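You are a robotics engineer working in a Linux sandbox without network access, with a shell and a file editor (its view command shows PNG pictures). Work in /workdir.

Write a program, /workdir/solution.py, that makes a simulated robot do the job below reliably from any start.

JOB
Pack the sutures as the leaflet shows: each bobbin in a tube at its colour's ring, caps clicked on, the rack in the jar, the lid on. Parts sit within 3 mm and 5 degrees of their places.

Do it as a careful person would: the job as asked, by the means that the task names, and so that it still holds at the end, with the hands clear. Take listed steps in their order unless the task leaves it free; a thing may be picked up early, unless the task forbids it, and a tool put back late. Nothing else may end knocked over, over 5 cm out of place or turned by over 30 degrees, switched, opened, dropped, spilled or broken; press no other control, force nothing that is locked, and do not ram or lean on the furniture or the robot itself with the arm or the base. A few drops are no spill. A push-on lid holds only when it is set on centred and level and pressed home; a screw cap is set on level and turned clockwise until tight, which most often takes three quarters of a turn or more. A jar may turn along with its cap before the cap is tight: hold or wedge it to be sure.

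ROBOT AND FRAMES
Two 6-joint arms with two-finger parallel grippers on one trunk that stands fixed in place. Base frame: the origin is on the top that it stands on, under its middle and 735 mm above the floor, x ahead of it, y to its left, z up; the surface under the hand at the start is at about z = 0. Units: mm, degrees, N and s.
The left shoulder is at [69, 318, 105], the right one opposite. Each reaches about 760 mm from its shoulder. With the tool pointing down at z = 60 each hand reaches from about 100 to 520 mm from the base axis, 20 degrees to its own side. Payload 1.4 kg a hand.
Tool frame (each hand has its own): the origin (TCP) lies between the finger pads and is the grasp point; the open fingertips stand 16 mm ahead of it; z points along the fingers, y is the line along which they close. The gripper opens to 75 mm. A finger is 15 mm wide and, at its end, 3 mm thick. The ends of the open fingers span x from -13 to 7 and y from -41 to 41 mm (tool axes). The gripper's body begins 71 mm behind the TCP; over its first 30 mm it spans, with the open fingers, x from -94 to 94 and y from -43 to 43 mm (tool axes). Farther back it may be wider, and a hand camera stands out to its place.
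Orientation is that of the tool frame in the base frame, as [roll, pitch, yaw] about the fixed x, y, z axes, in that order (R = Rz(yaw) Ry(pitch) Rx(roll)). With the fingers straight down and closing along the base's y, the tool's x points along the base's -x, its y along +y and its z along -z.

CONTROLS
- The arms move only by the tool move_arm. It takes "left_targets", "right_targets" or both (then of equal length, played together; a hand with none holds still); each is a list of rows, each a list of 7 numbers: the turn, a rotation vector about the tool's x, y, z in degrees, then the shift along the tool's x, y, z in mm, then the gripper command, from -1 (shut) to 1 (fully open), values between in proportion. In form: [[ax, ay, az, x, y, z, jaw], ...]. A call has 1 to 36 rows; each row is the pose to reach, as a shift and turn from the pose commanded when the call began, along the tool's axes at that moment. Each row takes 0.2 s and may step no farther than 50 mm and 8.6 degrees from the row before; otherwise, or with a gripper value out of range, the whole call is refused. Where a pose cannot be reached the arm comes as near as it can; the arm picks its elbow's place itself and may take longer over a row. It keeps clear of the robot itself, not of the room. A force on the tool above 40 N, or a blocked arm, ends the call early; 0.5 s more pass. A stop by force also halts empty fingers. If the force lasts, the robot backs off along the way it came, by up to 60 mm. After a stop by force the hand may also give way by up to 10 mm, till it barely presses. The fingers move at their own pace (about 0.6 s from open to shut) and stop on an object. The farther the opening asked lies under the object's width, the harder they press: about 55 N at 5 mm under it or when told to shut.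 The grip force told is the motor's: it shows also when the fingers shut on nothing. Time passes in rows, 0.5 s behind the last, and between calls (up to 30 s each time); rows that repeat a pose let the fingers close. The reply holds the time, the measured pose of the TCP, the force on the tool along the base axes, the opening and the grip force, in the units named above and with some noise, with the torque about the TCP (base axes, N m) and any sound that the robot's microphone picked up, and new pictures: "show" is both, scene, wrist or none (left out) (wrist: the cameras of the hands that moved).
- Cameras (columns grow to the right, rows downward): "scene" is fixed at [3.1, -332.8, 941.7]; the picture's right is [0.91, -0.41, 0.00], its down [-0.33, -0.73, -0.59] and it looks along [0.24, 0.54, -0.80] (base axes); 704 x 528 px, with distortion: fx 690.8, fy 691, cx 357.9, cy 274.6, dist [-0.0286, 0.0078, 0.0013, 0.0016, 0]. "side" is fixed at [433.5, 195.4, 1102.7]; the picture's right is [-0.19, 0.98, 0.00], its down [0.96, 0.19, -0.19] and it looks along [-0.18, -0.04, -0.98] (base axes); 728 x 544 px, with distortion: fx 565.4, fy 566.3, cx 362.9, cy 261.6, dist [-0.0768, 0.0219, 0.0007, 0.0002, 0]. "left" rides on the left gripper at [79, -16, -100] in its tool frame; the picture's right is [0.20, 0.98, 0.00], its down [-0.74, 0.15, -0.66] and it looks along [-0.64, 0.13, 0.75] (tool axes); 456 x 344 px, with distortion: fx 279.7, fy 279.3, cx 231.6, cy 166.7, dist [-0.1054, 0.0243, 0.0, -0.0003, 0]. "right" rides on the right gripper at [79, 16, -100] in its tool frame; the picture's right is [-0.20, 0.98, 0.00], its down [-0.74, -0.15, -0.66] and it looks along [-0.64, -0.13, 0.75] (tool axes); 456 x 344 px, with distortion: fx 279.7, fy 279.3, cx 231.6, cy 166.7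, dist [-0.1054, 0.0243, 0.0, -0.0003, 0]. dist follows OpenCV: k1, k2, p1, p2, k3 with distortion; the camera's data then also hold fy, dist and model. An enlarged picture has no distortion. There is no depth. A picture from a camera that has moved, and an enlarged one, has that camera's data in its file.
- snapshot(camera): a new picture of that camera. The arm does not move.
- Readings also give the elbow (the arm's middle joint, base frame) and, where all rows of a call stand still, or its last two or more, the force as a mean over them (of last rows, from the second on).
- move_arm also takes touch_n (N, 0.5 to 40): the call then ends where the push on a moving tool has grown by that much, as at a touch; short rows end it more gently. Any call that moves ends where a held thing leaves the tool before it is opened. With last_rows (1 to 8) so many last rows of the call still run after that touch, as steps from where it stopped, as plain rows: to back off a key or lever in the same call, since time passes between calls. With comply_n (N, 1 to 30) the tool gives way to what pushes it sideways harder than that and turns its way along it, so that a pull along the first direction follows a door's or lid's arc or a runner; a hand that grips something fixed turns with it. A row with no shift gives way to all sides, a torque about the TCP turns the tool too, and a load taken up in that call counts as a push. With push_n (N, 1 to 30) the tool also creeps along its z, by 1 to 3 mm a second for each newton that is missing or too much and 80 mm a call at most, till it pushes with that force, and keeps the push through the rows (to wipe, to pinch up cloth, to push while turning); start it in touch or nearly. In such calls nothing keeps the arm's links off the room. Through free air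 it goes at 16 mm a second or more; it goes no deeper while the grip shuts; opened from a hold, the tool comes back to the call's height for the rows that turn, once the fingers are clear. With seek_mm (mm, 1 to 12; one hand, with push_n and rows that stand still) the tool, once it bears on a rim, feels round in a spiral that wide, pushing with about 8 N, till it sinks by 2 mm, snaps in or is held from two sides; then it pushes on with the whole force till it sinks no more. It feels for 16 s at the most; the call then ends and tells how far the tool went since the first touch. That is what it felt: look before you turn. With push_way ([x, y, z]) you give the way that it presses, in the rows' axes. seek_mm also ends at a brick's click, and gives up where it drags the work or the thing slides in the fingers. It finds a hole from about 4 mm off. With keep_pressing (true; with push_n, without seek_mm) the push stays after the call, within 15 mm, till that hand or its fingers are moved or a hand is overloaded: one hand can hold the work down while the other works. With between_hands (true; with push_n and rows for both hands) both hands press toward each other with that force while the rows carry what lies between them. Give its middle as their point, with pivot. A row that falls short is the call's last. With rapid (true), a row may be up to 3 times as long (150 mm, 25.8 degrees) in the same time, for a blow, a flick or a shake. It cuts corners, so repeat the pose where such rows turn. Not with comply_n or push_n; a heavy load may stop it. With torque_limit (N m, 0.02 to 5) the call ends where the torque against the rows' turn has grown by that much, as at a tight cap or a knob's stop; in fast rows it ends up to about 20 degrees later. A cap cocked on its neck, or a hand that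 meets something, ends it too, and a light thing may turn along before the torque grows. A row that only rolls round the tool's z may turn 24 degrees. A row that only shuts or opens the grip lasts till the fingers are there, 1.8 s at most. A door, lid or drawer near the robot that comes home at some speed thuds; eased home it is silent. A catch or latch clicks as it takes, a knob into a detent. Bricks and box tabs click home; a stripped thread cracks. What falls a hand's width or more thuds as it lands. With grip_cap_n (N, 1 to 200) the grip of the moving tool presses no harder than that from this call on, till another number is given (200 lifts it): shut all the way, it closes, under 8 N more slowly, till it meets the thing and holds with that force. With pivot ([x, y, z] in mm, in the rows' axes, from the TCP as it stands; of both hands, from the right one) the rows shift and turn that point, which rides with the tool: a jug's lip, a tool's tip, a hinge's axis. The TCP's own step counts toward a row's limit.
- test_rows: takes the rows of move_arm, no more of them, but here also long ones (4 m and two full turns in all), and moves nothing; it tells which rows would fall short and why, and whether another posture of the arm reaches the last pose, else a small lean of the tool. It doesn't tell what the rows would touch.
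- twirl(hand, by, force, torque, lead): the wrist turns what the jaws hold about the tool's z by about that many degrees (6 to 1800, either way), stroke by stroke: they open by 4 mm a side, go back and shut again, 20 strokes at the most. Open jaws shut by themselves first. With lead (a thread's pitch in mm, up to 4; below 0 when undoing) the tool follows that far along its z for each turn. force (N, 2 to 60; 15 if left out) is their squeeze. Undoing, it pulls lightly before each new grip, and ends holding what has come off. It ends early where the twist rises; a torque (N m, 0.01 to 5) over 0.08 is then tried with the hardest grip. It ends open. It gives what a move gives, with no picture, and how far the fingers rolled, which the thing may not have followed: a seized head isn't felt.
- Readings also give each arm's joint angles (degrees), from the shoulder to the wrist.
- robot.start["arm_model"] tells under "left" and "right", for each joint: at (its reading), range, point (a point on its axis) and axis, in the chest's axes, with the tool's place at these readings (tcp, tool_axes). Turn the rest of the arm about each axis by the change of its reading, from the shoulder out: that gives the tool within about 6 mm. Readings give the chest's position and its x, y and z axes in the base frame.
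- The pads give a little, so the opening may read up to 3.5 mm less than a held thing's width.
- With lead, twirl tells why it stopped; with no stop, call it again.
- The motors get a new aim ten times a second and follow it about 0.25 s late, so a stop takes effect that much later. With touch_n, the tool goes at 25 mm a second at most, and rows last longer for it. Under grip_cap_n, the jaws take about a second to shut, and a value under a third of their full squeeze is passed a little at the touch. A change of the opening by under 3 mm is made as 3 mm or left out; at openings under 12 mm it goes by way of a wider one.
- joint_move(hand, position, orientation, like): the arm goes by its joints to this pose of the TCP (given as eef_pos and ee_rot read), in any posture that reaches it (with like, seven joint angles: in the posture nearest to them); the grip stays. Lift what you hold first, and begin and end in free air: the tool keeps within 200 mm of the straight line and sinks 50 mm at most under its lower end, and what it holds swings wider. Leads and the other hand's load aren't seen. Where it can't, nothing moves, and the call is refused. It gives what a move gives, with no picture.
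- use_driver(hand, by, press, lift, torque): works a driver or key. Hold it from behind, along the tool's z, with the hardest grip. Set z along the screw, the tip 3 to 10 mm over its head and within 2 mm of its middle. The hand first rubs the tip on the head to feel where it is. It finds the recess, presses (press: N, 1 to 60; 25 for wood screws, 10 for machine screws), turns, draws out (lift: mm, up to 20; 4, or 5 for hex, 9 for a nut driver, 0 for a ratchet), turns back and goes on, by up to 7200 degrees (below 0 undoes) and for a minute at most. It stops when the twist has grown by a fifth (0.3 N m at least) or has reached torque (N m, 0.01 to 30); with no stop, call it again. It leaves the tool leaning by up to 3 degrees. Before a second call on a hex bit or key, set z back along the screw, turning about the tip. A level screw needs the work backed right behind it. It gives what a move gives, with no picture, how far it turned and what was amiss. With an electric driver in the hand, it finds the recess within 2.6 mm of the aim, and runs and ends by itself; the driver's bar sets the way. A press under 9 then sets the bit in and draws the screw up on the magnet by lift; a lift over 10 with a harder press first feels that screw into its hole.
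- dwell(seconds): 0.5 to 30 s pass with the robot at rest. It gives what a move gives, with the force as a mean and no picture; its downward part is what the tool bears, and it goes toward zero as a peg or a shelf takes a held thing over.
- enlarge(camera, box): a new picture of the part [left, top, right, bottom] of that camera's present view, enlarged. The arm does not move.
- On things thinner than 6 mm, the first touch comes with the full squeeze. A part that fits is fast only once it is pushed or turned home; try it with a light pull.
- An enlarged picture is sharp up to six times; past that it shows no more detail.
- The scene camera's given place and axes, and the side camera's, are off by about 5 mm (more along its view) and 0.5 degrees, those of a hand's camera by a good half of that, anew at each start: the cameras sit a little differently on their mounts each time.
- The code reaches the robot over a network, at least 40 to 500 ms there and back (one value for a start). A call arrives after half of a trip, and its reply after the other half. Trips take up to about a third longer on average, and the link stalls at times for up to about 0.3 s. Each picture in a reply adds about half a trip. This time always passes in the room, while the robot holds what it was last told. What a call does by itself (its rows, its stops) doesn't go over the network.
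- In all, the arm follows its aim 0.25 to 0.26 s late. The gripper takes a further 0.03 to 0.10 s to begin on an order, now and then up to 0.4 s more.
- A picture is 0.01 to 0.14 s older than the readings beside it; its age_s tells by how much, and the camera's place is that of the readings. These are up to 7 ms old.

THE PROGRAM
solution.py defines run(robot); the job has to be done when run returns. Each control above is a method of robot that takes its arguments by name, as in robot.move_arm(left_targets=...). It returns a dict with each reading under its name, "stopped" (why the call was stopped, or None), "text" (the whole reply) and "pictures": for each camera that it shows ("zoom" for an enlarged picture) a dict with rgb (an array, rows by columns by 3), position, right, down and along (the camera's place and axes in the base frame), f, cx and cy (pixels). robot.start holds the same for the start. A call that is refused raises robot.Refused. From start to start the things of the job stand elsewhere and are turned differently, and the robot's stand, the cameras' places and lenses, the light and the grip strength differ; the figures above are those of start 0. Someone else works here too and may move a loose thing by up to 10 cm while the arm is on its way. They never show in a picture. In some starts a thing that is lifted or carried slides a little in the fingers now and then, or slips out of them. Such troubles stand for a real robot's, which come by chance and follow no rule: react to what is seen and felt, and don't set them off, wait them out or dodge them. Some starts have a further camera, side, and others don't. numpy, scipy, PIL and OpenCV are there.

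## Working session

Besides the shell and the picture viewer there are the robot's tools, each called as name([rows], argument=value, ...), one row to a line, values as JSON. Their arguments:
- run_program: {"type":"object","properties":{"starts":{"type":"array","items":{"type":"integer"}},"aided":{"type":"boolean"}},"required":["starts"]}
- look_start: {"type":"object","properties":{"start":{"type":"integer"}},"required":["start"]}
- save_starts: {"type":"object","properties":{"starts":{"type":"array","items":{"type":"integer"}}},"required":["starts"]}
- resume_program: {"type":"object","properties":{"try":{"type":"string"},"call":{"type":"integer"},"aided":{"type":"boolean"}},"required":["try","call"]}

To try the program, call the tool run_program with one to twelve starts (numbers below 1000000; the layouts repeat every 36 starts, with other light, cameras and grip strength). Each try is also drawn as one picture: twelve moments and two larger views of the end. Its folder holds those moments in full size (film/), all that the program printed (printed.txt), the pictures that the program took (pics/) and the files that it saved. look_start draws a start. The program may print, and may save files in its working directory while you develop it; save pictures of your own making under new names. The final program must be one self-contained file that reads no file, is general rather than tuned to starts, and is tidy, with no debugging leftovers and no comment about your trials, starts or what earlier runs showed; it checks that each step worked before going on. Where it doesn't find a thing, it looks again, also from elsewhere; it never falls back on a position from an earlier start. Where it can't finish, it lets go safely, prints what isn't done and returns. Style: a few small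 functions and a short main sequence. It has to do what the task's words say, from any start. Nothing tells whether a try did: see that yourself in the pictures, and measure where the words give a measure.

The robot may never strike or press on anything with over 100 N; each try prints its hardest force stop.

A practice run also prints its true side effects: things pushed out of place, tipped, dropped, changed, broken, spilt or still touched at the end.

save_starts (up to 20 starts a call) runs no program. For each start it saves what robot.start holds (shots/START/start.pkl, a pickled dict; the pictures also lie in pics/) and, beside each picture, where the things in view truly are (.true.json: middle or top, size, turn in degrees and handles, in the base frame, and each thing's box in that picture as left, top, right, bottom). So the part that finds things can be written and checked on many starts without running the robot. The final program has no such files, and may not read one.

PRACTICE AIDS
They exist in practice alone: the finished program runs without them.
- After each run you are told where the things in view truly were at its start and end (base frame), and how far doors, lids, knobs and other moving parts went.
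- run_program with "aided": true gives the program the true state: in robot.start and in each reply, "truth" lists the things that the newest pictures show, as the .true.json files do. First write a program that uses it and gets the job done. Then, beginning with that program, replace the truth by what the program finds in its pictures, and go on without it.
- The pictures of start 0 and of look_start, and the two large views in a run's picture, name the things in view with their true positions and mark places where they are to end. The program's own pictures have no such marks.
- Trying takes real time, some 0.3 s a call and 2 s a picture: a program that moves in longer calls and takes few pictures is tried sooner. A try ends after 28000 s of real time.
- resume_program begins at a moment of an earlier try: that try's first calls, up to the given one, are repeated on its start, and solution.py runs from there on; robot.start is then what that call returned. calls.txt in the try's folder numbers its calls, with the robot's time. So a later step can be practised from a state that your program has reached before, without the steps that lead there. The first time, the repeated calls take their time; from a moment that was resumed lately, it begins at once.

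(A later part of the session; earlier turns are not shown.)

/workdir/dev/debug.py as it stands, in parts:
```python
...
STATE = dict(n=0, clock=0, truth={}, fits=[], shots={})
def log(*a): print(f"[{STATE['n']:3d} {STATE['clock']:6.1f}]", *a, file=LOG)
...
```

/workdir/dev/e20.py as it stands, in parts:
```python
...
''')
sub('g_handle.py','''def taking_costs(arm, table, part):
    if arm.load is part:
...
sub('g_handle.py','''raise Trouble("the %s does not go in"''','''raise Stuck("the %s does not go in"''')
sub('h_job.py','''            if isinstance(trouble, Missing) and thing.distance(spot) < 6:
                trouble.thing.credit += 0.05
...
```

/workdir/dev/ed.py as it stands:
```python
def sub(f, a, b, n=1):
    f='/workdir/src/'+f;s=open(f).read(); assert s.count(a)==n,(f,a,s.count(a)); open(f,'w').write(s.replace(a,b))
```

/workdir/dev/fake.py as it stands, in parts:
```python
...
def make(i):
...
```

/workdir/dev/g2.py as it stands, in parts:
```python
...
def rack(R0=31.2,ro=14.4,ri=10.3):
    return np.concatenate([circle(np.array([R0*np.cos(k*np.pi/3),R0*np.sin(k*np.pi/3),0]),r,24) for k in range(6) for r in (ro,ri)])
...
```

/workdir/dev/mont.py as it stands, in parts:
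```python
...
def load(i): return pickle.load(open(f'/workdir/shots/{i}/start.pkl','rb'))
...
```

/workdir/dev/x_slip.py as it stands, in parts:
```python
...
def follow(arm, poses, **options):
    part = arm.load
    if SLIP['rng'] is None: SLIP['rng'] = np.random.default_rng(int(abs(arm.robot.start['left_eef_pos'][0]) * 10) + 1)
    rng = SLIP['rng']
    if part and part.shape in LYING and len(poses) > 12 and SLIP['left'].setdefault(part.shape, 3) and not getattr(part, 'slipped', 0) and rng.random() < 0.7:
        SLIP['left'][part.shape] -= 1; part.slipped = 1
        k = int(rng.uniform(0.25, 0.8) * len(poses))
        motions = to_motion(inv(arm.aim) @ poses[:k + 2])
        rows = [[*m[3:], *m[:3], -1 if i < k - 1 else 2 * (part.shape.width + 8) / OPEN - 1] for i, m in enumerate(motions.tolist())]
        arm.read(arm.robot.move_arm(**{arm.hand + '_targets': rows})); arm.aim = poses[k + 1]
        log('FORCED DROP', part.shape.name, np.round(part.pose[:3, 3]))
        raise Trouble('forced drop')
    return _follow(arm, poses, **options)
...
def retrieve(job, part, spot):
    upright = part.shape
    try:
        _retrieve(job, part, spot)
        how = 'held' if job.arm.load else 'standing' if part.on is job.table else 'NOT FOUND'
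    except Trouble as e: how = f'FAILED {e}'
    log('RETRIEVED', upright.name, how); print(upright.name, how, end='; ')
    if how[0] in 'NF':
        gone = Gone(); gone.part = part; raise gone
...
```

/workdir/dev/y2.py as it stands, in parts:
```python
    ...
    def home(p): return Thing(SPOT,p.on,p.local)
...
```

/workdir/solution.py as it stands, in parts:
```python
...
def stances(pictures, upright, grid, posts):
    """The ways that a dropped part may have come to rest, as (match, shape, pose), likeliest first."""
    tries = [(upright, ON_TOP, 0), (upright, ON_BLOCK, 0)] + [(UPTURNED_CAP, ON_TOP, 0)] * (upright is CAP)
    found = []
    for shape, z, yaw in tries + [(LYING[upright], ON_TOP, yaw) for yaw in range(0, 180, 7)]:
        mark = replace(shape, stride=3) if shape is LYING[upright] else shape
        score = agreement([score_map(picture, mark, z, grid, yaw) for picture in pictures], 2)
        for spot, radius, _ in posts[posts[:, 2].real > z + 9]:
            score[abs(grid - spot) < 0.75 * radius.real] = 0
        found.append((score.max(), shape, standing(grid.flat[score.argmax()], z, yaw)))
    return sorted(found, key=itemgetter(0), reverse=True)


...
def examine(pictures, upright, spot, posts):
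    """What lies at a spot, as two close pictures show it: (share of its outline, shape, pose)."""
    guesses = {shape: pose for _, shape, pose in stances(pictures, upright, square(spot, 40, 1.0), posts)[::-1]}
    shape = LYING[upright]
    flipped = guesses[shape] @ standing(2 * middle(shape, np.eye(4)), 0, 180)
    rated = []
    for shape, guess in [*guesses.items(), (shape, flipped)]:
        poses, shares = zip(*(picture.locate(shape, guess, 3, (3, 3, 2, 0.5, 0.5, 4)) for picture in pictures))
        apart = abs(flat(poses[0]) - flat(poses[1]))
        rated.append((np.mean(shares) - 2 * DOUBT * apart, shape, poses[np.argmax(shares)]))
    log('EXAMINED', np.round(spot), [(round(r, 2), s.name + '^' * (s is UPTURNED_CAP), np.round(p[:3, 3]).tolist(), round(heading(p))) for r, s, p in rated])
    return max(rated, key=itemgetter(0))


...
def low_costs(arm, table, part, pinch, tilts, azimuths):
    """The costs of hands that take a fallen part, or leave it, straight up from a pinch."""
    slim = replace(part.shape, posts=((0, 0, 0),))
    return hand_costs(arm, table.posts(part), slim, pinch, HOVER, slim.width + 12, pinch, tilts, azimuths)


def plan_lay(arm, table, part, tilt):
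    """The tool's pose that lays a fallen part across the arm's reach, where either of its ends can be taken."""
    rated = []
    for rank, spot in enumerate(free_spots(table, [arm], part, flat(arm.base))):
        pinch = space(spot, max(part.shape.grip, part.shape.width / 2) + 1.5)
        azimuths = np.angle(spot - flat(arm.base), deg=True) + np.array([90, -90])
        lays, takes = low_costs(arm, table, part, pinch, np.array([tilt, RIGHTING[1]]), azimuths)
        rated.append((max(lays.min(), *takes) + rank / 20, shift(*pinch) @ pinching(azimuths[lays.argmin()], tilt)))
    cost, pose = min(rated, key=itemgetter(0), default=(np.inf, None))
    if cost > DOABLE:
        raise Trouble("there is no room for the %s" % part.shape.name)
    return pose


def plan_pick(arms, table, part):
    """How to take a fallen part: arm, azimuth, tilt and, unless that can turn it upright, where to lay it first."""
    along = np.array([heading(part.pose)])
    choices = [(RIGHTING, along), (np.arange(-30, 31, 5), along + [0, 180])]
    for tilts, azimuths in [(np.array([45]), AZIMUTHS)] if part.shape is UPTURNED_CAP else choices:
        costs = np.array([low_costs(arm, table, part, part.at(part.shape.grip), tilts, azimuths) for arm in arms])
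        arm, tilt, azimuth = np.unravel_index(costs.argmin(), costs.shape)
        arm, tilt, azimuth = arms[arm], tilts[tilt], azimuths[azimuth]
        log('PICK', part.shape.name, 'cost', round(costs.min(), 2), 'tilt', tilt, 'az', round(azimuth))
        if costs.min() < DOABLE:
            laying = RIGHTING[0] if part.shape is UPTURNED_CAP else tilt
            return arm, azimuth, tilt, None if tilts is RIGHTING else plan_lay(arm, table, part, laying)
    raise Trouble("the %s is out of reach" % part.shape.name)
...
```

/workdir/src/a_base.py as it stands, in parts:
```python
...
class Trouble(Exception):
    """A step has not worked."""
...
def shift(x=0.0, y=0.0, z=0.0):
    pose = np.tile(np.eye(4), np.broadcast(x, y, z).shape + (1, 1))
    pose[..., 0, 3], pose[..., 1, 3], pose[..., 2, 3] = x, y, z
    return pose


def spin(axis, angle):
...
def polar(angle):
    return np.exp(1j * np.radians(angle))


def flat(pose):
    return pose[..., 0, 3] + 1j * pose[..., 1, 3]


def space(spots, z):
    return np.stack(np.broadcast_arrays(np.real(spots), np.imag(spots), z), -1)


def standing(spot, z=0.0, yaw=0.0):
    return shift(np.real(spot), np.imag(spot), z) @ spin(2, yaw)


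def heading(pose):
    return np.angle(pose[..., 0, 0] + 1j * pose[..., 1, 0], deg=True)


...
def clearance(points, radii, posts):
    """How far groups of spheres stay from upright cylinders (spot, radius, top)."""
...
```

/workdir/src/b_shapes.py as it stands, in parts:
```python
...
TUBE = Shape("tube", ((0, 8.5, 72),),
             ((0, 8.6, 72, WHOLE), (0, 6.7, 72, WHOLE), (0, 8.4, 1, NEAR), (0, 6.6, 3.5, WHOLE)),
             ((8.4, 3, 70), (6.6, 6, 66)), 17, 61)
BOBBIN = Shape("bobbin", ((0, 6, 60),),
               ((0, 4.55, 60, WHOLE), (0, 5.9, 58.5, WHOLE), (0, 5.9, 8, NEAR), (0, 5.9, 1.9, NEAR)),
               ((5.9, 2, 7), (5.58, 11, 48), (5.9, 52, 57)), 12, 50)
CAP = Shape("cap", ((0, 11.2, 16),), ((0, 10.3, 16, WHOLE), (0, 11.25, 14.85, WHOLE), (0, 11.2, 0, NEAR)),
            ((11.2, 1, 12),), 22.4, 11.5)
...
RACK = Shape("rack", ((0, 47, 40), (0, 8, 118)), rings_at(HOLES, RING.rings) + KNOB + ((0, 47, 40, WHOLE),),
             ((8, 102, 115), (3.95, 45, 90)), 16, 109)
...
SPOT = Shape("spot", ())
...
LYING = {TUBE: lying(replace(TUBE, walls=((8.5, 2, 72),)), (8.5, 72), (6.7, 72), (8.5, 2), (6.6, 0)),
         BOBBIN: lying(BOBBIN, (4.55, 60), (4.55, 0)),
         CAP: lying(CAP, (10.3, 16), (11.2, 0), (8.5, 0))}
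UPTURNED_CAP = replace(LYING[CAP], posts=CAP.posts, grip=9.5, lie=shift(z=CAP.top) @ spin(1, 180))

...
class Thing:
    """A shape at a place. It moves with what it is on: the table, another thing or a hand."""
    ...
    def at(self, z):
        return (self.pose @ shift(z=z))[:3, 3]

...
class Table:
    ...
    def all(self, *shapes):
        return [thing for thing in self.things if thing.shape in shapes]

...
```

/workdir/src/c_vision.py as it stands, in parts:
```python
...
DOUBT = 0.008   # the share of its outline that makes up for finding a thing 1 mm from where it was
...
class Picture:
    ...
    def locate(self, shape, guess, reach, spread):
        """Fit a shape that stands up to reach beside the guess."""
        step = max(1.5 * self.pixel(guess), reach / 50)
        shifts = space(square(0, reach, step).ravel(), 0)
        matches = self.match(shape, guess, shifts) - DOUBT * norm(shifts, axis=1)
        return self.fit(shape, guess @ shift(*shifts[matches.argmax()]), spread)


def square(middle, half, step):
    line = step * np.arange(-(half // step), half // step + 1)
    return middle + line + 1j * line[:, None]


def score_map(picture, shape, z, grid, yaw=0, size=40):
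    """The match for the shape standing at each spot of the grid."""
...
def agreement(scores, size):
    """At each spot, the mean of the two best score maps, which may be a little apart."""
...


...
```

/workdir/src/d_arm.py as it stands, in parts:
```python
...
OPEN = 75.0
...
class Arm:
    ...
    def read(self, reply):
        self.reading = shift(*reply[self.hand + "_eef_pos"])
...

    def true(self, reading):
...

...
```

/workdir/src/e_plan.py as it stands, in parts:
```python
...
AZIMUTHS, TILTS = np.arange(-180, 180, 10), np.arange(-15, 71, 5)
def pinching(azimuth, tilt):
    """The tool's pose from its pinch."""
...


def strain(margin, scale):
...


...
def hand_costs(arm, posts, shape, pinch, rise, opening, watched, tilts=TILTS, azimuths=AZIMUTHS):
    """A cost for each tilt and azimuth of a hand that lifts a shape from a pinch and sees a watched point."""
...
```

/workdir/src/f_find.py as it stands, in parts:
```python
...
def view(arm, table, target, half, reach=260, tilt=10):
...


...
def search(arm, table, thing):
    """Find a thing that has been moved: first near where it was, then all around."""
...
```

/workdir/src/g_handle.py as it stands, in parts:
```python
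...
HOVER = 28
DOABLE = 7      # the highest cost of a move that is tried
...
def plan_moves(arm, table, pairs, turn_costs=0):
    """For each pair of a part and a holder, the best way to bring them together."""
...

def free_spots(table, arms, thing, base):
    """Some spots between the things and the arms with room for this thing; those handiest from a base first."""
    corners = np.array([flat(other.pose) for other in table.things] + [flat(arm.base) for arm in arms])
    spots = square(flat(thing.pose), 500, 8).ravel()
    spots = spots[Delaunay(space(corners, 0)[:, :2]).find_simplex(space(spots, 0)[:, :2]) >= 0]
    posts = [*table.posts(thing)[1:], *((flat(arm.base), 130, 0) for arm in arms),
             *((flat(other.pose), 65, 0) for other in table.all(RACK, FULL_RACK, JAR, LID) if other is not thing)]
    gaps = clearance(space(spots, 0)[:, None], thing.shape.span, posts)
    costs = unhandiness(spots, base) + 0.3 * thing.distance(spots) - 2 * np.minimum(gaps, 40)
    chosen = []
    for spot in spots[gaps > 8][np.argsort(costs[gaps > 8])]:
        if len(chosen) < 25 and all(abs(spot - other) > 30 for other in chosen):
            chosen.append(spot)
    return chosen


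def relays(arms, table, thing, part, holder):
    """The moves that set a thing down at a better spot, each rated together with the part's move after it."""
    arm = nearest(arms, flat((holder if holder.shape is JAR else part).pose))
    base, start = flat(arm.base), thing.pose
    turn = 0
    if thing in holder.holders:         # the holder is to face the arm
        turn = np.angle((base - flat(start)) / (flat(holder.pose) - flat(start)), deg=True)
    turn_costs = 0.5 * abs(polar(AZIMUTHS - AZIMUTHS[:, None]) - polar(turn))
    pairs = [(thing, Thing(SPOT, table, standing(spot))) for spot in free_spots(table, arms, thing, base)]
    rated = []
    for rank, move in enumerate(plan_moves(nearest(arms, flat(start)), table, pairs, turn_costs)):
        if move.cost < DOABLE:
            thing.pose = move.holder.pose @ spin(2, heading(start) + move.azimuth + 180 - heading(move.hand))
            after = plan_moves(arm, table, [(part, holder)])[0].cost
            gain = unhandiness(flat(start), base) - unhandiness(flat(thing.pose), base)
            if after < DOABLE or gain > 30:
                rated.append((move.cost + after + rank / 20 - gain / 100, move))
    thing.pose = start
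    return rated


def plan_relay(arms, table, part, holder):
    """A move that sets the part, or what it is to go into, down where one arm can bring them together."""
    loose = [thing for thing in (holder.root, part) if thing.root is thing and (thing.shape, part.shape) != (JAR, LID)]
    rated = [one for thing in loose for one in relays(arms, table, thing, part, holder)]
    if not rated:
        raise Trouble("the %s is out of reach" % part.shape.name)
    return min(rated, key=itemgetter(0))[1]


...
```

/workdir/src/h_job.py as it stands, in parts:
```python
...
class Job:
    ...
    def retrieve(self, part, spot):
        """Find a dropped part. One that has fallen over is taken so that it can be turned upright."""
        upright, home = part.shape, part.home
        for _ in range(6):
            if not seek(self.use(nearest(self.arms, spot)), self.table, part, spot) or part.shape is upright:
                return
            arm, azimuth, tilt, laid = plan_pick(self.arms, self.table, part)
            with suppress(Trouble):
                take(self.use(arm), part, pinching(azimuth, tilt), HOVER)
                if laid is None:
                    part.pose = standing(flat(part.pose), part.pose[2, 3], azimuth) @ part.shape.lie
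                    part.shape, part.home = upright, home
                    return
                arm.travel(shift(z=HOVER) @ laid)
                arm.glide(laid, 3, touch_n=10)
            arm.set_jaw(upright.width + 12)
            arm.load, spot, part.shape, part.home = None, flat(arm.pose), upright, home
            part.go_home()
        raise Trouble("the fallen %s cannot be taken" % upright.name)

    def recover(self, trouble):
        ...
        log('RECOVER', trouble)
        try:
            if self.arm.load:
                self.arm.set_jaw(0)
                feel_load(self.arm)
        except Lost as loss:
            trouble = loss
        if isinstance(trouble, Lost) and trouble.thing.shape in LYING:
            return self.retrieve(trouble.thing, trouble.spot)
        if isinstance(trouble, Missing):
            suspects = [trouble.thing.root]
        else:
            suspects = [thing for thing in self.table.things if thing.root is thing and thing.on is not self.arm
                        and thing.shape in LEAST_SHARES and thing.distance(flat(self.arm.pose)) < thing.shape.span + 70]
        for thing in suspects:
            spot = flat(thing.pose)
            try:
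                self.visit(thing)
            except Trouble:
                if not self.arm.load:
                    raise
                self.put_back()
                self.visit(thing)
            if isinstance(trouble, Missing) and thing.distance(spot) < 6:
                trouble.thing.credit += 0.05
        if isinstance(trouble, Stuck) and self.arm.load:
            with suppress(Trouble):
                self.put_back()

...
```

View /workdir/view/a.png

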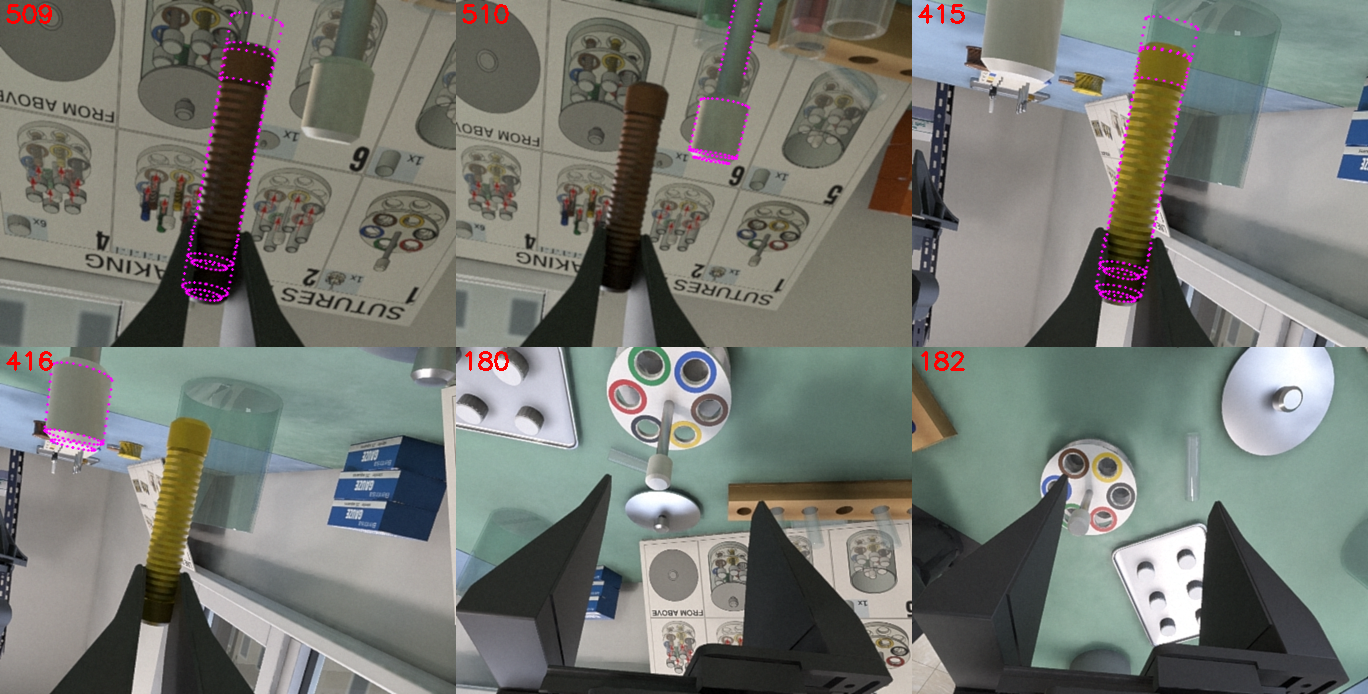

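```bash
cd /workdir/dev; cat > ../src/g_lost.py <<'EOF'
# ---------------------------------------------------------------- parts that have been dropped

FLOORS = (1, 27)                        # the heights of the table and the blocks
RIGHTING = np.array([-35, -30, -25])    # tilts of a hand that can turn a lying part upright
SURE = 0.52                             # share of its outline that shows a dropped part


def middle(shape, pose):
    return flat(pose @ standing(np.mean([spot for spot, _, _ in shape.posts])))


def stances(pictures, table, upright, grid):
    """The ways that a dropped part may have come to rest, as (match, shape, pose), likeliest first."""
    found, posts = [], table.posts()
    turns = [(upright, 0)] + [(UPTURNED_CAP, 0)] * (upright is CAP) + list(product([LYING[upright]], range(0, 180, 7)))
    for z in FLOORS:
        under, over = (clearance(space(grid[..., None], z + rise), 0, posts - [0, 6, 0]) for rise in (-9, 9))
        borne = (under < 0) & (over > 0)
        for shape, yaw in turns if borne.any() else ():
            spots = grid - middle(shape, spin(2, yaw))
            mark = replace(shape, stride=3) if shape is LYING[upright] else shape
            score = borne * agreement([score_map(picture, mark, z, spots, yaw) for picture in pictures], 2)
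            found.append((score.max(), shape, standing(spots.flat[score.argmax()], z, yaw)))
    return sorted(found, key=itemgetter(0), reverse=True)


def two_views(arm, table, spot):
    return [view(arm, table, space(spot, 15), 60, 400, tilt) for tilt in (15, -15)]


def rate(pictures, shape, guess):
    """How well two pictures agree on a shape near a guess: (share of its outline, shape, pose)."""
    poses, shares = zip(*(picture.locate(shape, guess, 3, (3, 3, 2, 0.5, 0.5, 4)) for picture in pictures))
    return np.mean(shares) - 2 * DOUBT * abs(flat(poses[0]) - flat(poses[1])), shape, poses[np.argmax(shares)]


def examine(pictures, table, upright, spot):
    """The best rated of the ways that a part may stand or lie at a spot."""
    guesses = {shape: pose for _, shape, pose in stances(pictures, table, upright, square(spot, 15, 1.0))[::-1]}
    shape = LYING[upright]
    flipped = guesses[shape] @ standing(2 * middle(shape, np.eye(4)), 0, 180)
    rated = [rate(pictures, *guess) for guess in [*guesses.items(), (shape, flipped)]]
    log('EXAMINED', np.round(spot), [(round(r, 2), s.name + '^' * (s is UPTURNED_CAP), np.round(p[:3, 3]).tolist(), round(heading(p))) for r, s, p in rated])
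    return max(rated, key=itemgetter(0))


def leads(arm, table, upright, spot):
    """Spots where a part may be, from views ever farther around a spot; none behind the things."""
    for tile in sorted(square(spot, 300, 100).ravel(), key=lambda tile: abs(tile - spot)):
        with suppress(Trouble):
            if among(table, [arm], tile + np.array([0, 90, -90, 90j, -90j, 180])).any():
                picture = view(arm, table, space(tile, 15), 95, 400, -10)
                found = stances([picture], table, upright, square(tile, 55, 1.3))
                log('STANCES', np.round(tile), [(round(float(m), 2), s.name + '^' * (s is UPTURNED_CAP), np.round(middle(s, p)), p[2, 3]) for m, s, p in found[:3]])
                spots = [middle(shape, pose) for match, shape, pose in found[:6] if match > 0.42]
                yield from (one for one in spots if among(table, [arm], one + np.array([0, -40, 40j, -40j, 150])).any())


def seek(arm, table, part, spot):
    """Note how a part lies that was dropped over a spot. Tells whether it is found away from its home."""
    arm.jaw, tried = OPEN, []
    with suppress(Trouble):
        if rate(two_views(arm, table, flat(part.pose)), part.showing, part.pose)[0] > SURE:
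            return False
    for lead in leads(arm, table, part.shape, spot):
        with suppress(Trouble):
            if all(abs(lead - other) > 15 for other in tried):
                tried.append(lead)
                share, shape, pose = examine(two_views(arm, table, lead), table, part.shape, lead)
                if share > SURE:
                    part.shape, part.on, part.local, part.level = shape, table, pose, pose[2, 3]
                    return True
    return False


def low_costs(arm, table, part, pinch, tilts, azimuths):
    """The costs of hands that take a fallen part, or leave it, straight up from a pinch."""
    slim = replace(part.shape, posts=((0, 0, 0),))
    return hand_costs(arm, table.posts(part), slim, pinch, HOVER, slim.width + 12, pinch, np.array(tilts), azimuths)


def plan_lay(arm, table, part, tilt, flip):
    """The tool's pose that lays a fallen part, headed at flip from the hand, where it can be turned upright."""
    body = np.outer(polar(AZIMUTHS + flip), [spot for spot, _, _ in part.shape.posts])
    rated = []
    for rank, spot in enumerate(free_spots(table, [arm], part, flat(arm.base), 20)):
        pinch = space(spot, max(part.shape.grip, part.shape.width / 2) + 1.5)
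        costs = np.maximum(low_costs(arm, table, part, pinch, [tilt], AZIMUTHS)[0],
                           low_costs(arm, table, part, pinch, RIGHTING, AZIMUTHS + flip).min(0))
        costs += strain(clearance(space(spot + body, 0), 15, table.posts(part)[1:]), 10)
        rated.append((costs.min() + rank / 20, shift(*pinch) @ pinching(AZIMUTHS[costs.argmin()], tilt)))
    cost, pose = min(rated, key=itemgetter(0), default=(np.inf, None))
    log('LAY', round(cost, 2), len(rated))
    if cost > DOABLE:
        raise Trouble("there is no room for the %s" % part.shape.name)
    return pose


def plan_pick(arms, table, part):
    """How to take a fallen part: arm, azimuth, tilt and, unless that can turn it upright, where to lay it first."""
    along = np.array([heading(part.pose)])
    choices = [(RIGHTING, along), (np.arange(-30, 31, 5), along + [0, 180])]
    for tilts, azimuths in [([45], AZIMUTHS)] if part.shape is UPTURNED_CAP else choices:
        costs = np.array([low_costs(arm, table, part, part.at(part.shape.grip), tilts, azimuths) for arm in arms])
        arm, tilt, turn = np.unravel_index(costs.argmin(), costs.shape)
        arm, tilt, azimuth = arms[arm], tilts[tilt], azimuths[turn]
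        log('PICK', part.shape.name, 'cost', round(costs.min(), 2), 'tilt', tilt, 'az', round(azimuth))
        if costs.min() < DOABLE:
            laying = (RIGHTING[0], 180) if part.shape is UPTURNED_CAP else (tilt, 180 * turn)
            return arm, azimuth, tilt, None if tilts is RIGHTING else plan_lay(arm, table, part, *laying)
    raise Trouble("the %s is out of reach" % part.shape.name)


EOF
cat > /tmp/e2.py <<'EOF'
from ed import sub
sub('g_handle.py', '''def free_spots(table, arms, thing, base):
    """Some spots between the things and the arms with room for this thing; those handiest from a base first."""
    corners = np.array([flat(other.pose) for other in table.things] + [flat(arm.base) for arm in arms])
    spots = square(flat(thing.pose), 500, 8).ravel()
    spots = spots[Delaunay(space(corners, 0)[:, :2]).find_simplex(space(spots, 0)[:, :2]) >= 0]
''', '''def among(table, arms, spots):
    """Which spots lie between the things and the arms, where nothing unknown stands."""
    corners = np.array([flat(thing.pose) for thing in table.things] + [flat(arm.base) for arm in arms])
    return Delaunay(space(corners, 0)[:, :2]).find_simplex(space(spots, 0)[:, :2]) >= 0


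def free_spots(table, arms, thing, base, room):
    """Some spots among the things with this much room around them; those handiest from a base first."""
    spots = square(flat(thing.pose), 500, 8).ravel()
    spots = spots[among(table, arms, spots)]
''')
sub('g_handle.py', "clearance(space(spots, 0)[:, None], thing.shape.span, posts)", "clearance(space(spots, 0)[:, None], room, posts)")
sub('g_handle.py', '''    pairs = [(thing, Thing(SPOT, table, standing(spot))) for spot in free_spots(table, arms, thing, base)]
''', '''    spots = free_spots(table, arms, thing, base, thing.shape.span)
    pairs = [(thing, Thing(SPOT, table, standing(spot))) for spot in spots]
''')
sub('h_job.py', '''                    part.shape, part.home = upright, home
                    return
''', '''                    part.shape, part.home = upright, home
                    return
''')
sub('h_job.py', '''            return self.retrieve(trouble.thing, trouble.spot)
        if isinstance(trouble, Missing):
''', '''            self.retrieve(trouble.thing, trouble.spot)
            suspects = []
        elif isinstance(trouble, Missing):
''')
sub('h_job.py', '''        if isinstance(trouble, Stuck) and self.arm.load:
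''', '''        if isinstance(trouble, (Stuck, Lost)) and self.arm.load and self.arm.load.shape is not CAP:
''')
EOF
grep -n "Stuck" ../src/*.py; tail -5 ../src/g_handle.py
```

```text
../src/a_base.py:28:class Stuck(Trouble):
../src/g_handle.py:369:        raise Stuck("the %s does not go in" % self.part.shape.name)
../src/h_job.py:83:        if isinstance(trouble, Stuck) and self.arm.load:
        self.confirm()
        if self.holder.shape is JAR:
            self.measure()
```

```bash
cd /workdir/dev; python - <<'EOF'
s=open('/tmp/e2.py').read()
s=s[:s.index("sub('h_job.py', '''                    part.shape, part.home")]
s+='''
sub('g_handle.py', """        moves = plan_moves(active, table, [pair for pair in pairs if pair[0] is active.load])
        moves = [move for move in moves if move.cost < DOABLE]
""", """        blind = active.load.shape in (TUBE, BOBBIN) and active.tilt > 52    # the camera would not see the holder
        moves = plan_moves(active, table, [pair for pair in pairs if pair[0] is active.load and not blind])
        moves = [move for move in moves if move.cost < DOABLE]
""")
'''
open('/tmp/e2.py','w').write(s)
EOF
PYTHONPATH=. python /tmp/e2.py; cat > z2.py <<'EOF'
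# planning test: lying parts all over the table
from fake import *
rng=np.random.default_rng(1)
from collections import Counter
C=Counter();t0=time.time()
for i in map(int,sys.argv[1:]):
    job=make(i);tab=job.table;rack=tab.all(RACK)[0]
    for up in (TUBE,TUBE,BOBBIN,BOBBIN,CAP,CAP,CAP):
        part=tab.all(up)[rng.integers(6)];old=(part.on,part.local);src=flat(part.pose)
        shape=UPTURNED_CAP if up is CAP and rng.random()<.5 else LYING[up]
        for _ in range(999):
            sp=src+rng.uniform(0,.8)*(flat(rack.pose)-src)+complex(*rng.normal(0,45,2));pose=standing(sp,1,rng.uniform(0,360))
            body=np.array([flat(pose@standing(s)) for s,_,_ in shape.posts])
            if clearance(space(body,6)[None],shape.width/2,tab.posts(part)[1:]-[0,6,0])>0: break
        part.shape,part.on,part.local=shape,tab,pose
        try:
            arm,az,tilt,laid=plan_pick(job.arms,tab,part);r='direct' if laid is None else 'lay'
        except Trouble as e: r=str(e)[:12]
        C[up.name+'^'*(shape is UPTURNED_CAP),r]+=1
        part.shape=up;part.on,part.local=old
print(sorted(C.items()),time.time()-t0)
EOF
python z2.py 0 3 8 24 5 14 27 11 20 33
```

```text
[(('bobbin', 'direct'), 6), (('bobbin', 'lay'), 12), (('bobbin', 'the fallen b'), 2), (('cap', 'direct'), 2), (('cap', 'lay'), 9), (('cap', 'the fallen c'), 2), (('cap^', 'the fallen c'), 17), (('tube', 'direct'), 4), (('tube', 'lay'), 12), (('tube', 'the fallen t'), 4)] 13.877192497253418
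```

```bash
cd /workdir/dev; python - <<'EOF'
from ed import sub
sub('b_shapes.py','posts=CAP.posts, grip=9.5,','posts=CAP.posts, grip=CAP.grip,')
EOF
python z2.py 0 3 8 24 5 14 27 11 20 33; cd ..; python - <<'EOF'
s=open('dev/x_slip.py').read()
s=s.replace("len(poses) > 12 and","len(poses) > 12 and 'touch_n' not in options and part.pose[2, 3] > 30 and (arm.true(poses[-1]) @ part.local)[2, 3] > 60 and")
s=s.replace("setdefault(part.shape, 3)","setdefault(part.shape, 2 + (part.shape is CAP))").replace("rng.uniform(0.25, 0.8)","rng.uniform(0.12, 0.8)")
s=s.replace("if how[0] in 'NF':","if how[0] == 'F' or how[0] == 'N' and not any(t['name'].endswith(upright.name) and abs(complex(*t['centre'][:2]) - flat(part.pose)) < 4 for t in STATE['truth']):")
open('dev/x_slip.py','w').write(s)
EOF
./build.sh dev/debug.py dev/x_slip.py
```

```text
[(('bobbin', 'direct'), 6), (('bobbin', 'lay'), 12), (('bobbin', 'the fallen b'), 2), (('cap', 'direct'), 2), (('cap', 'lay'), 9), (('cap', 'the fallen c'), 2), (('cap^', 'lay'), 14), (('cap^', 'the fallen c'), 3), (('tube', 'direct'), 4), (('tube', 'lay'), 12), (('tube', 'the fallen t'), 4)] 20.374905109405518
1797 solution.py
```

run_program(starts=[205,3,24,8], aided=true)

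```text
start 205: the program ran to its end; ended at 2434 s after 953 calls; force stops 0; side effects: none; picture: runs/026_start205/film.png
truly, at the start (base frame, mm): tube rack middle [292.0, 187.0, 59.0], turned -91.0 degrees; suture tube middle [458.0, 480.0, 41.0], turned -2.0 degrees; suture bobbin middle [243.0, 432.0, 35.0], turned -32.0 degrees; suture tube middle [456.0, 440.0, 41.0], turned -2.0 degrees; suture bobbin middle [307.0, 534.0, 35.0], turned -32.0 degrees; suture tube middle [455.0, 400.0, 41.0], turned -2.0 degrees; suture bobbin middle [200.0, 365.0, 35.0], turned -32.0 degrees; suture tube middle [453.0, 360.0, 41.0], turned -2.0 degrees; suture bobbin middle [286.0, 500.0, 35.0], turned -32.0 degrees; suture tube middle [452.0, 320.0, 41.0], turned -2.0 degrees; suture bobbin middle [222.0, 398.0, 35.0], turned -32.0 degrees; suture tube middle [450.0, 280.0, 41.0], turned -2.0 degrees; suture bobbin middle [264.0, 466.0, 35.0], turned -32.0 degrees; soaking jar middle [482.0, -116.0, 67.0], turned -28.0 degrees; steel lid middle [431.0, 81.0, 19.0], turned 5.0 degrees; tube cap middle [252.0, 39.0, 12.0], turned -17.0 degrees
truly, at the end (base frame, mm): tube rack middle [291.0, 188.0, 59.0], turned -90.0 degrees; suture tube middle [259.0, 188.0, 40.0], turned -4.0 degrees; suture bobbin middle [260.0, 188.0, 38.0], turned -79.0 degrees; suture tube middle [275.0, 216.0, 40.0], turned -77.0 degrees; suture bobbin middle [307.0, 533.0, 35.0], turned -32.0 degrees; suture tube middle [454.0, 400.0, 41.0], turned -34.0 degrees; suture bobbin middle [306.0, 161.0, 38.0], turned -111.0 degrees; suture tube middle [307.0, 216.0, 40.0], turned 67.0 degrees; suture bobbin middle [354.0, 327.0, 6.0], turned -160.0 degrees; suture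 tube middle [307.0, 161.0, 40.0], turned -30.0 degrees; suture bobbin middle [307.0, 216.0, 38.0], turned 179.0 degrees; suture tube middle [323.0, 188.0, 40.0], turned 29.0 degrees; suture bobbin middle [275.0, 216.0, 38.0], turned -126.0 degrees; soaking jar middle [482.0, -116.0, 67.0], turned -28.0 degrees; steel lid middle [431.0, 81.0, 19.0], turned 5.0 degrees; tube cap middle [307.0, 216.0, 73.0], turned -86.0 degrees
tube held; tube NOT FOUND; bobbin FAILED the fallen bobbin cannot be taken; bobbin held; cap NOT FOUND; cap standing; cap NOT FOUND;

start 3: the program ran to its end; ended at 3273 s after 1710 calls; force stops 0; side effects: none; picture: runs/026_start3/film.png
truly, at the start (base frame, mm): tube rack middle [277.0, 181.0, 59.0], turned -86.0 degrees; suture tube middle [465.0, 349.0, 41.0], turned -1.0 degrees; suture bobbin middle [246.0, 396.0, 35.0], turned 16.0 degrees; suture tube middle [464.0, 309.0, 41.0], turned -1.0 degrees; suture bobbin middle [212.0, 511.0, 35.0], turned 16.0 degrees; suture tube middle [463.0, 269.0, 41.0], turned -1.0 degrees; suture bobbin middle [268.0, 319.0, 35.0], turned 16.0 degrees; suture tube middle [462.0, 229.0, 41.0], turned -1.0 degrees; suture bobbin middle [223.0, 473.0, 35.0], turned 16.0 degrees; suture tube middle [461.0, 189.0, 41.0], turned -1.0 degrees; suture bobbin middle [257.0, 357.0, 35.0], turned 16.0 degrees; suture tube middle [460.0, 149.0, 41.0], turned -1.0 degrees; suture bobbin middle [235.0, 434.0, 35.0], turned 16.0 degrees; soaking jar middle [473.0, -152.0, 67.0], turned -108.0 degrees; steel lid middle [439.0, 40.0, 19.0], turned -3.0 degrees; tube cap middle [203.0, 24.0, 12.0], turned 19.0 degrees
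truly, at the end (base frame, mm): tube rack middle [276.0, 185.0, 59.0], turned -86.0 degrees; suture tube middle [262.0, 157.0, 40.0], turned 153.0 degrees; suture bobbin middle [244.0, 183.0, 38.0], turned -35.0 degrees; suture tube middle [293.0, 158.0, 40.0], turned -20.0 degrees; suture bobbin middle [262.0, 157.0, 38.0], turned -55.0 degrees; suture tube middle [307.0, 187.0, 40.0], turned 41.0 degrees; suture bobbin middle [417.0, 208.0, 20.0], turned -154.0 degrees; suture tube middle [290.0, 213.0, 40.0], turned -93.0 degrees; suture bobbin middle [307.0, 187.0, 38.0], turned -125.0 degrees; suture tube middle [258.0, 210.0, 40.0], turned -60.0 degrees; suture bobbin middle [290.0, 212.0, 38.0], turned -47.0 degrees; suture tube middle [244.0, 183.0, 40.0], turned 9.0 degrees; suture bobbin middle [258.0, 211.0, 38.0], turned -46.0 degrees; soaking jar middle [473.0, -152.0, 67.0], turned -108.0 degrees; steel lid middle [439.0, 40.0, 19.0], turned -3.0 degrees; tube cap middle [290.0, 213.0, 73.0], turned 99.0 degrees
tube held; tube held; bobbin standing; bobbin NOT FOUND; cap NOT FOUND; cap FAILED the fallen cap is out of reach; cap standing; Stopped: the cap does not go in. Not done: the caps on the tubes.

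start 24: the program ran to its end; ended at 838 s after 335 calls; force stops 0; side effects: none; picture: runs/026_start24/film.png
truly, at the start (base frame, mm): tube rack middle [356.0, -237.0, 59.0], turned -45.0 degrees; suture tube middle [229.0, 90.0, 41.0], turned 27.0 degrees; suture bobbin middle [161.0, -194.0, 35.0], turned 29.0 degrees; suture tube middle [247.0, 55.0, 41.0], turned 27.0 degrees; suture bobbin middle [103.0, -89.0, 35.0], turned 29.0 degrees; suture tube middle [265.0, 19.0, 41.0], turned 27.0 degrees; suture bobbin middle [200.0, -264.0, 35.0], turned 29.0 degrees; suture tube middle [283.0, -17.0, 41.0], turned 27.0 degrees; suture bobbin middle [122.0, -124.0, 35.0], turned 29.0 degrees; suture tube middle [301.0, -53.0, 41.0], turned 27.0 degrees; suture bobbin middle [180.0, -229.0, 35.0], turned 29.0 degrees; suture tube middle [319.0, -88.0, 41.0], turned 27.0 degrees; suture bobbin middle [141.0, -159.0, 35.0], turned 29.0 degrees; soaking jar middle [583.0, -330.0, 67.0], turned 28.0 degrees; steel lid middle [466.0, -120.0, 19.0], turned 137.0 degrees; tube cap middle [362.0, -422.0, 12.0], turned 65.0 degrees
truly, at the end (base frame, mm): tube rack middle [435.0, -262.0, 59.0], turned 65.0 degrees; suture tube middle [229.0, 91.0, 41.0], turned 27.0 degrees; suture bobbin middle [161.0, -194.0, 35.0], turned 29.0 degrees; suture tube middle [439.0, -294.0, 40.0], turned 36.0 degrees; suture bobbin middle [103.0, -89.0, 35.0], turned 29.0 degrees; suture tube middle [464.0, -275.0, 40.0], turned 100.0 degrees; suture bobbin middle [200.0, -264.0, 35.0], turned 29.0 degrees; suture tube middle [409.0, -281.0, 40.0], turned 58.0 degrees; suture bobbin middle [122.0, -124.0, 35.0], turned 29.0 degrees; suture tube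 middle [461.0, -244.0, 40.0], turned 165.0 degrees; suture bobbin middle [180.0, -229.0, 35.0], turned 29.0 degrees; suture tube middle [369.0, -54.0, 9.0], turned -52.0 degrees; suture bobbin middle [141.0, -159.0, 35.0], turned 29.0 degrees; soaking jar middle [583.0, -330.0, 67.0], turned 28.0 degrees; steel lid middle [466.0, -120.0, 19.0], turned 137.0 degrees; tube cap middle [362.0, -422.0, 12.0], turned 65.0 degrees
tube standing; tube NOT FOUND; Stopped: the tube is out of reach. Not done: the tubes in the rack, the bobbins in the tubes, the caps on the tubes.

start 8: the program ran to its end; ended at 3096 s after 1590 calls; force stops 0; side effects: none; picture: runs/026_start8/film.png
truly, at the start (base frame, mm): tube rack middle [246.0, 201.0, 59.0], turned 94.0 degrees; suture tube middle [466.0, 429.0, 41.0], turned -12.0 degrees; suture bobbin middle [225.0, 433.0, 35.0], turned -28.0 degrees; suture tube middle [458.0, 390.0, 41.0], turned -12.0 degrees; suture bobbin middle [283.0, 538.0, 35.0], turned -28.0 degrees; suture tube middle [449.0, 351.0, 41.0], turned -12.0 degrees; suture bobbin middle [187.0, 362.0, 35.0], turned -28.0 degrees; suture tube middle [441.0, 312.0, 41.0], turned -12.0 degrees; suture bobbin middle [263.0, 503.0, 35.0], turned -28.0 degrees; suture tube middle [433.0, 273.0, 41.0], turned -12.0 degrees; suture bobbin middle [206.0, 397.0, 35.0], turned -28.0 degrees; suture tube middle [425.0, 233.0, 41.0], turned -12.0 degrees; suture bobbin middle [244.0, 468.0, 35.0], turned -28.0 degrees; soaking jar middle [423.0, -141.0, 67.0], turned 87.0 degrees; steel lid middle [433.0, 115.0, 19.0], turned 2.0 degrees; tube cap middle [198.0, 78.0, 12.0], turned -30.0 degrees
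truly, at the end (base frame, mm): tube rack middle [358.0, 23.0, 59.0], turned 123.0 degrees; suture tube middle [331.0, 37.0, 40.0], turned -74.0 degrees; suture bobbin middle [384.0, 39.0, 38.0], turned 73.0 degrees; suture tube middle [357.0, 54.0, 40.0], turned -101.0 degrees; suture bobbin middle [357.0, 54.0, 38.0], turned -84.0 degrees; suture tube middle [449.0, 351.0, 41.0], turned -12.0 degrees; suture bobbin middle [104.0, 239.0, 6.0], turned -174.0 degrees; suture tube middle [385.0, 39.0, 40.0], turned 58.0 degrees; suture bobbin middle [267.0, 503.0, 35.0], turned -28.0 degrees; suture tube middle [360.0, -9.0, 40.0], turned -52.0 degrees; suture bobbin middle [360.0, -8.0, 38.0], turned -114.0 degrees; suture tube middle [331.0, 187.0, 9.0], turned 83.0 degrees; suture bobbin middle [248.0, 467.0, 35.0], turned -28.0 degrees; soaking jar middle [423.0, -141.0, 67.0], turned 87.0 degrees; steel lid middle [433.0, 115.0, 19.0], turned 2.0 degrees; tube cap middle [357.0, 54.0, 73.0], turned 79.0 degrees
tube NOT FOUND; tube NOT FOUND; bobbin held; bobbin FAILED the fallen bobbin is out of reach; cap FAILED the fallen cap is out of reach; cap standing; cap FAILED row 1 steps farther than a row can; nothing moved; Stopped: the cap does not go in. Not done: the caps on the tubes.
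```

```bash
cd /workdir; cat > dev/r1.py <<'EOF'
import sys,re
for s in sys.argv[2:]:
    print('==',s);n=0
    for l in open(f'/workdir/runs/{sys.argv[1]}_start{s}/log.txt'):
        l=l.replace('np.float64','').replace('np.complex128','').replace('fallen ','~').rstrip()
        if 'FORCED' in l: n=0;print(l)
        elif 'EXAMINED' in l:
            r=eval(l[l.index('[(('):] if '[((' in l else '[]');n+=1
            if r and max(r)[0]>.5: print(l[:13],'EXAM#',n,max(r))
        elif ' TRUE ' in l: T=l
        elif 'RETRIEVED' in l: print(l, [t for t in eval(T[T.index('[('):]) if t[2]>5 or 'cap' not in t[0] and t[1][2] not in(38,40)] if 'held' not in l and 'stand' not in l and '[(' in T else '')
        elif re.search('RECOVER (?!forced)|PICK.*cost \d|LAY|stopped|TROUBLE',l): print(l[:150])
EOF
python dev/r1.py 026 205 3 24 8
```

```text
== 205
[151  484.6] FORCED DROP tube [415. 309. 153.]
[167  549.0]  EXAM# 2 (0.67, '~tube', [364.0, 335.0, 1.0], 179)
[167  549.0] PICK ~tube cost 1.37 tilt 10 az 359
[167  549.0] LAY 2.19 25
[196  636.6]  EXAM# 3 (0.62, '~tube', [363.0, 334.0, 0.0], 80)
[196  636.6] PICK ~tube cost 2.9 tilt -25 az 80
[207  659.8] RETRIEVED tube held 
[299  817.3] FORCED DROP tube [456. 392. 157.]
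[304  831.1] RETRIEVED tube NOT FOUND [('e tube', [358.0, 309.0, 9.0], 90, 171.0)]
[360  935.3] FORCED DROP bobbin [351. 205. 159.]
[372  982.9]  EXAM# 1 (0.83, '~bobbin', [416.0, 240.0, 0.0], 7)
[372  982.9] PICK ~bobbin cost 2.05 tilt -10 az 7
[372  982.9] LAY 2.22 25
[401 1069.8]  EXAM# 2 (0.64, '~bobbin', [356.0, 289.0, -1.0], -70)
[401 1069.8] PICK ~bobbin cost 2.3 tilt 0 az -70
[401 1069.8] LAY 2.09 25
[425 1144.6]  EXAM# 3 (0.67, '~bobbin', [365.0, 305.0, -1.0], -70)
[425 1144.6] PICK ~bobbin cost 2.42 tilt 0 az -70
[425 1144.6] LAY 2.09 25
[450 1221.3]  EXAM# 4 (0.65, '~bobbin', [366.0, 307.0, -1.0], -70)
[450 1221.3] PICK ~bobbin cost 2.6 tilt 0 az -70
[450 1221.3] LAY 2.09 25
[475 1297.1]  EXAM# 5 (0.66, '~bobbin', [364.0, 308.0, -2.0], -70)
[475 1297.1] PICK ~bobbin cost 2.75 tilt 0 az -70
[475 1297.1] LAY 2.09 25
[500 1373.5]  EXAM# 6 (0.67, '~bobbin', [363.0, 308.0, -2.0], -69)
[500 1373.5] PICK ~bobbin cost 3.25 tilt 0 az -69
[500 1373.5] LAY 2.14 25
[518 1406.5] RETRIEVED bobbin FAILED the ~bobbin cannot be taken [('bobbin', [355.0, 326.0, 6.0], 90, -159.0)]
[551 1469.1] FORCED DROP bobbin [301. 258. 157.]
[564 1516.4]  EXAM# 1 (0.77, '~bobbin', [247.0, 286.0, -0.0], -142)
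[564 1516.4] PICK ~bobbin cost 3.85 tilt -25 az -142
[577 1543.8] RETRIEVED bobbin held 
[677 1712.3] FORCED DROP cap [252.  37. 155.]
[682 1725.8] RETRIEVED cap NOT FOUND [('bobbin', [354.0, 327.0, 6.0], 90, -160.0), ('bobbin', [262.0, 298.0, 6.0], 90, 129.0)]
[717 1788.9] FORCED DROP cap [308. 138. 175.]
[744 1891.7]  EXAM# 4 (0.51, 'cap', [305.0, 20.0, 3.0], 0)
[805 2141.1]  EXAM# 15 (0.51, '~cap', [445.0, 249.0, 1.0], 43)
[825 2216.3]  EXAM# 19 (0.69, 'cap', [290.0, -30.0, 3.0], 0)
[825 2216.3] RETRIEVED cap standing 
[837 2240.2] FORCED DROP cap [303.  14. 165.]
[842 2253.4] RETRIEVED cap NOT FOUND [('bobbin', [354.0, 327.0, 6.0], 90, -160.0)]
== 3
[150  469.9] FORCED DROP tube [505. 224. 177.]
[190  611.4]  EXAM# 4 (0.69, '~tube', [330.0, 274.0, 2.0], -7)
[190  611.4] PICK ~tube cost 0.68 tilt 0 az -7
[190  611.4] LAY 2.09 25
[216  690.0]  EXAM# 5 (0.65, '~tube', [379.0, 250.0, 1.0], -90)
[216  690.0] PICK ~tube cost 2.63 tilt -25 az -90
[234  709.5] RETRIEVED tube held 
[303  816.4] FORCED DROP tube [349. 145. 161.]
[315  860.9]  EXAM# 1 (0.64, '~tube', [357.0, 131.0, 1.0], -120)
[315  860.9] PICK ~tube cost 2.56 tilt -25 az -120
[325  873.5] RETRIEVED tube held 
[461 1067.6] FORCED DROP bobbin [306. 350. 155.]
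[473 1113.4]  EXAM# 1 (0.75, 'bobbin', [290.0, 395.0, 1.0], 0)
[473 1113.4] RETRIEVED bobbin standing 
[518 1178.4] FORCED DROP bobbin [307. 153. 157.]
[549 1293.4]  EXAM# 4 (0.51, '~bobbin', [447.0, 203.0, 1.0], -2)
[553 1309.8]  EXAM# 5 (0.51, '~bobbin', [402.0, 204.0, 1.0], 179)
[708 1863.7] RETRIEVED bobbin NOT FOUND [('bobbin', [417.0, 208.0, 20.0], 123, -154.0)]
[848 2059.5] FORCED DROP cap [290. -60. 152.]
[855 2086.7] RETRIEVED cap NOT FOUND [('bobbin', [417.0, 208.0, 20.0], 123, -154.0)]
[869 2123.2] FORCED DROP cap [248. 168. 158.]
[936 2374.6]  EXAM# 11 (0.68, '~cap', [237.0, 313.0, 2.0], -13)
[936 2374.6] RETRIEVED cap FAILED the ~cap is out of reach [('bobbin', [417.0, 208.0, 20.0], 123, -154.0)]
[947 2392.8] FORCED DROP cap [300.  47. 153.]
[965 2453.3]  EXAM# 2 (0.69, 'cap', [300.0, -48.0, 3.0], 0)
[965 2453.3] RETRIEVED cap standing 
[1104 2611.1] RECOVER the cap does not go in
[1213 2721.1] RECOVER the cap does not go in
[1305 2822.9] RECOVER the cap does not go in
[1409 2930.1] RECOVER the cap does not go in
[1511 3041.3] RECOVER the cap does not go in
[1604 3140.9] RECOVER the cap does not go in
== 24
[130  396.6] FORCED DROP tube [405. -29. 164.]
[192  623.8]  EXAM# 7 (0.55, 'tube', [225.0, 88.0, 27.0], 0)
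[192  623.8] RETRIEVED tube standing 
[233  674.2] FORCED DROP tube [301. -50. 151.]
[238  686.9] RETRIEVED tube NOT FOUND [('e tube', [369.0, -54.0, 9.0], 90, -52.0)]
== 8
[153  457.4] FORCED DROP tube [453. 352. 159.]
[158  470.2] RETRIEVED tube NOT FOUND [('e tube', [369.0, -54.0, 9.0], 90, -52.0)]
[170  491.5] FORCED DROP tube [333. 184. 159.]
[330 1110.0] RETRIEVED tube NOT FOUND [('e tube', [318.0, 190.0, 15.0], 79, 36.0)]
[445 1293.0] FORCED DROP bobbin [274. 296. 155.]
[458 1339.5]  EXAM# 1 (0.84, '~bobbin', [270.0, 338.0, 0.0], -95)
[458 1339.5] PICK ~bobbin cost 1.5 tilt 0 az 85
[458 1339.5] LAY 2.06 25
[484 1422.3]  EXAM# 2 (0.8, '~bobbin', [366.0, 435.0, 0.0], 89)
[484 1422.3] PICK ~bobbin cost 3.1 tilt -25 az 89
[495 1443.6] RETRIEVED bobbin held 
[546 1530.1] FORCED DROP bobbin [206. 316. 156.]
[612 1762.1]  EXAM# 9 (0.82, '~bobbin', [133.0, 221.0, 0.0], -82)
[612 1762.1] RETRIEVED bobbin FAILED the ~bobbin is out of reach [('bobbin', [275.0, 203.0, 38.0], 180, 44.0), ('bobbin', [130.0, 242.0, 6.0], 90, 8.0), ('e tube', [321.0, 190.0, 14.0], 80, 40.0)]
[695 1892.5] FORCED DROP cap [246. 191. 167.]
[707 1929.3]  EXAM# 1 (0.53, '~cap^', [266.0, 145.0, 2.0], 0)
[707 1929.3] RETRIEVED cap FAILED the ~cap is out of reach [('bobbin', [275.0, 203.0, 38.0], 180, 44.0), ('bobbin', [130.0, 242.0, 6.0], 90, 8.0), ('e tube', [321.0, 190.0, 14.0], 80, 41.0)]
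[719 1952.2] FORCED DROP cap [229. 225. 156.]
[744 2041.0]  EXAM# 3 (0.52, 'cap', [274.0, 150.0, 2.0], 0)
[744 2041.0] RETRIEVED cap standing 
[755 2063.0] FORCED DROP cap [228. 229. 158.]
[801 2205.6]  EXAM# 7 (0.72, '~cap^', [168.0, 317.0, 2.0], 0)
[801 2205.6] PICK ~cap cost 0.98 tilt 45 az 60
[801 2205.6] LAY 1.89 25
[809 2231.9] RETRIEVED cap FAILED row 1 steps farther than a row can; nothing moved [('bobbin', [275.0, 203.0, 38.0], 180, 44.0), ('bobbin', [104.0, 239.0, 6.0], 90, -174.0), ('e tube', [321.0, 190.0, 14.0], 80, 41.0)]
[981 2446.7] RECOVER the cap does not go in
[1084 2552.6] RECOVER the cap does not go in
[1175 2652.1] RECOVER the cap does not go in
[1270 2750.8] RECOVER the cap does not go in
[1364 2851.2] RECOVER the cap does not go in
[1476 2964.4] RECOVER the cap does not go in/workdir/dev/r1.py:12: SyntaxWarning: invalid escape sequence '\d'
  elif re.search('RECOVER (?!forced)|PICK.*cost \d|LAY|stopped|TROUBLE',l): print(l[:150])
```

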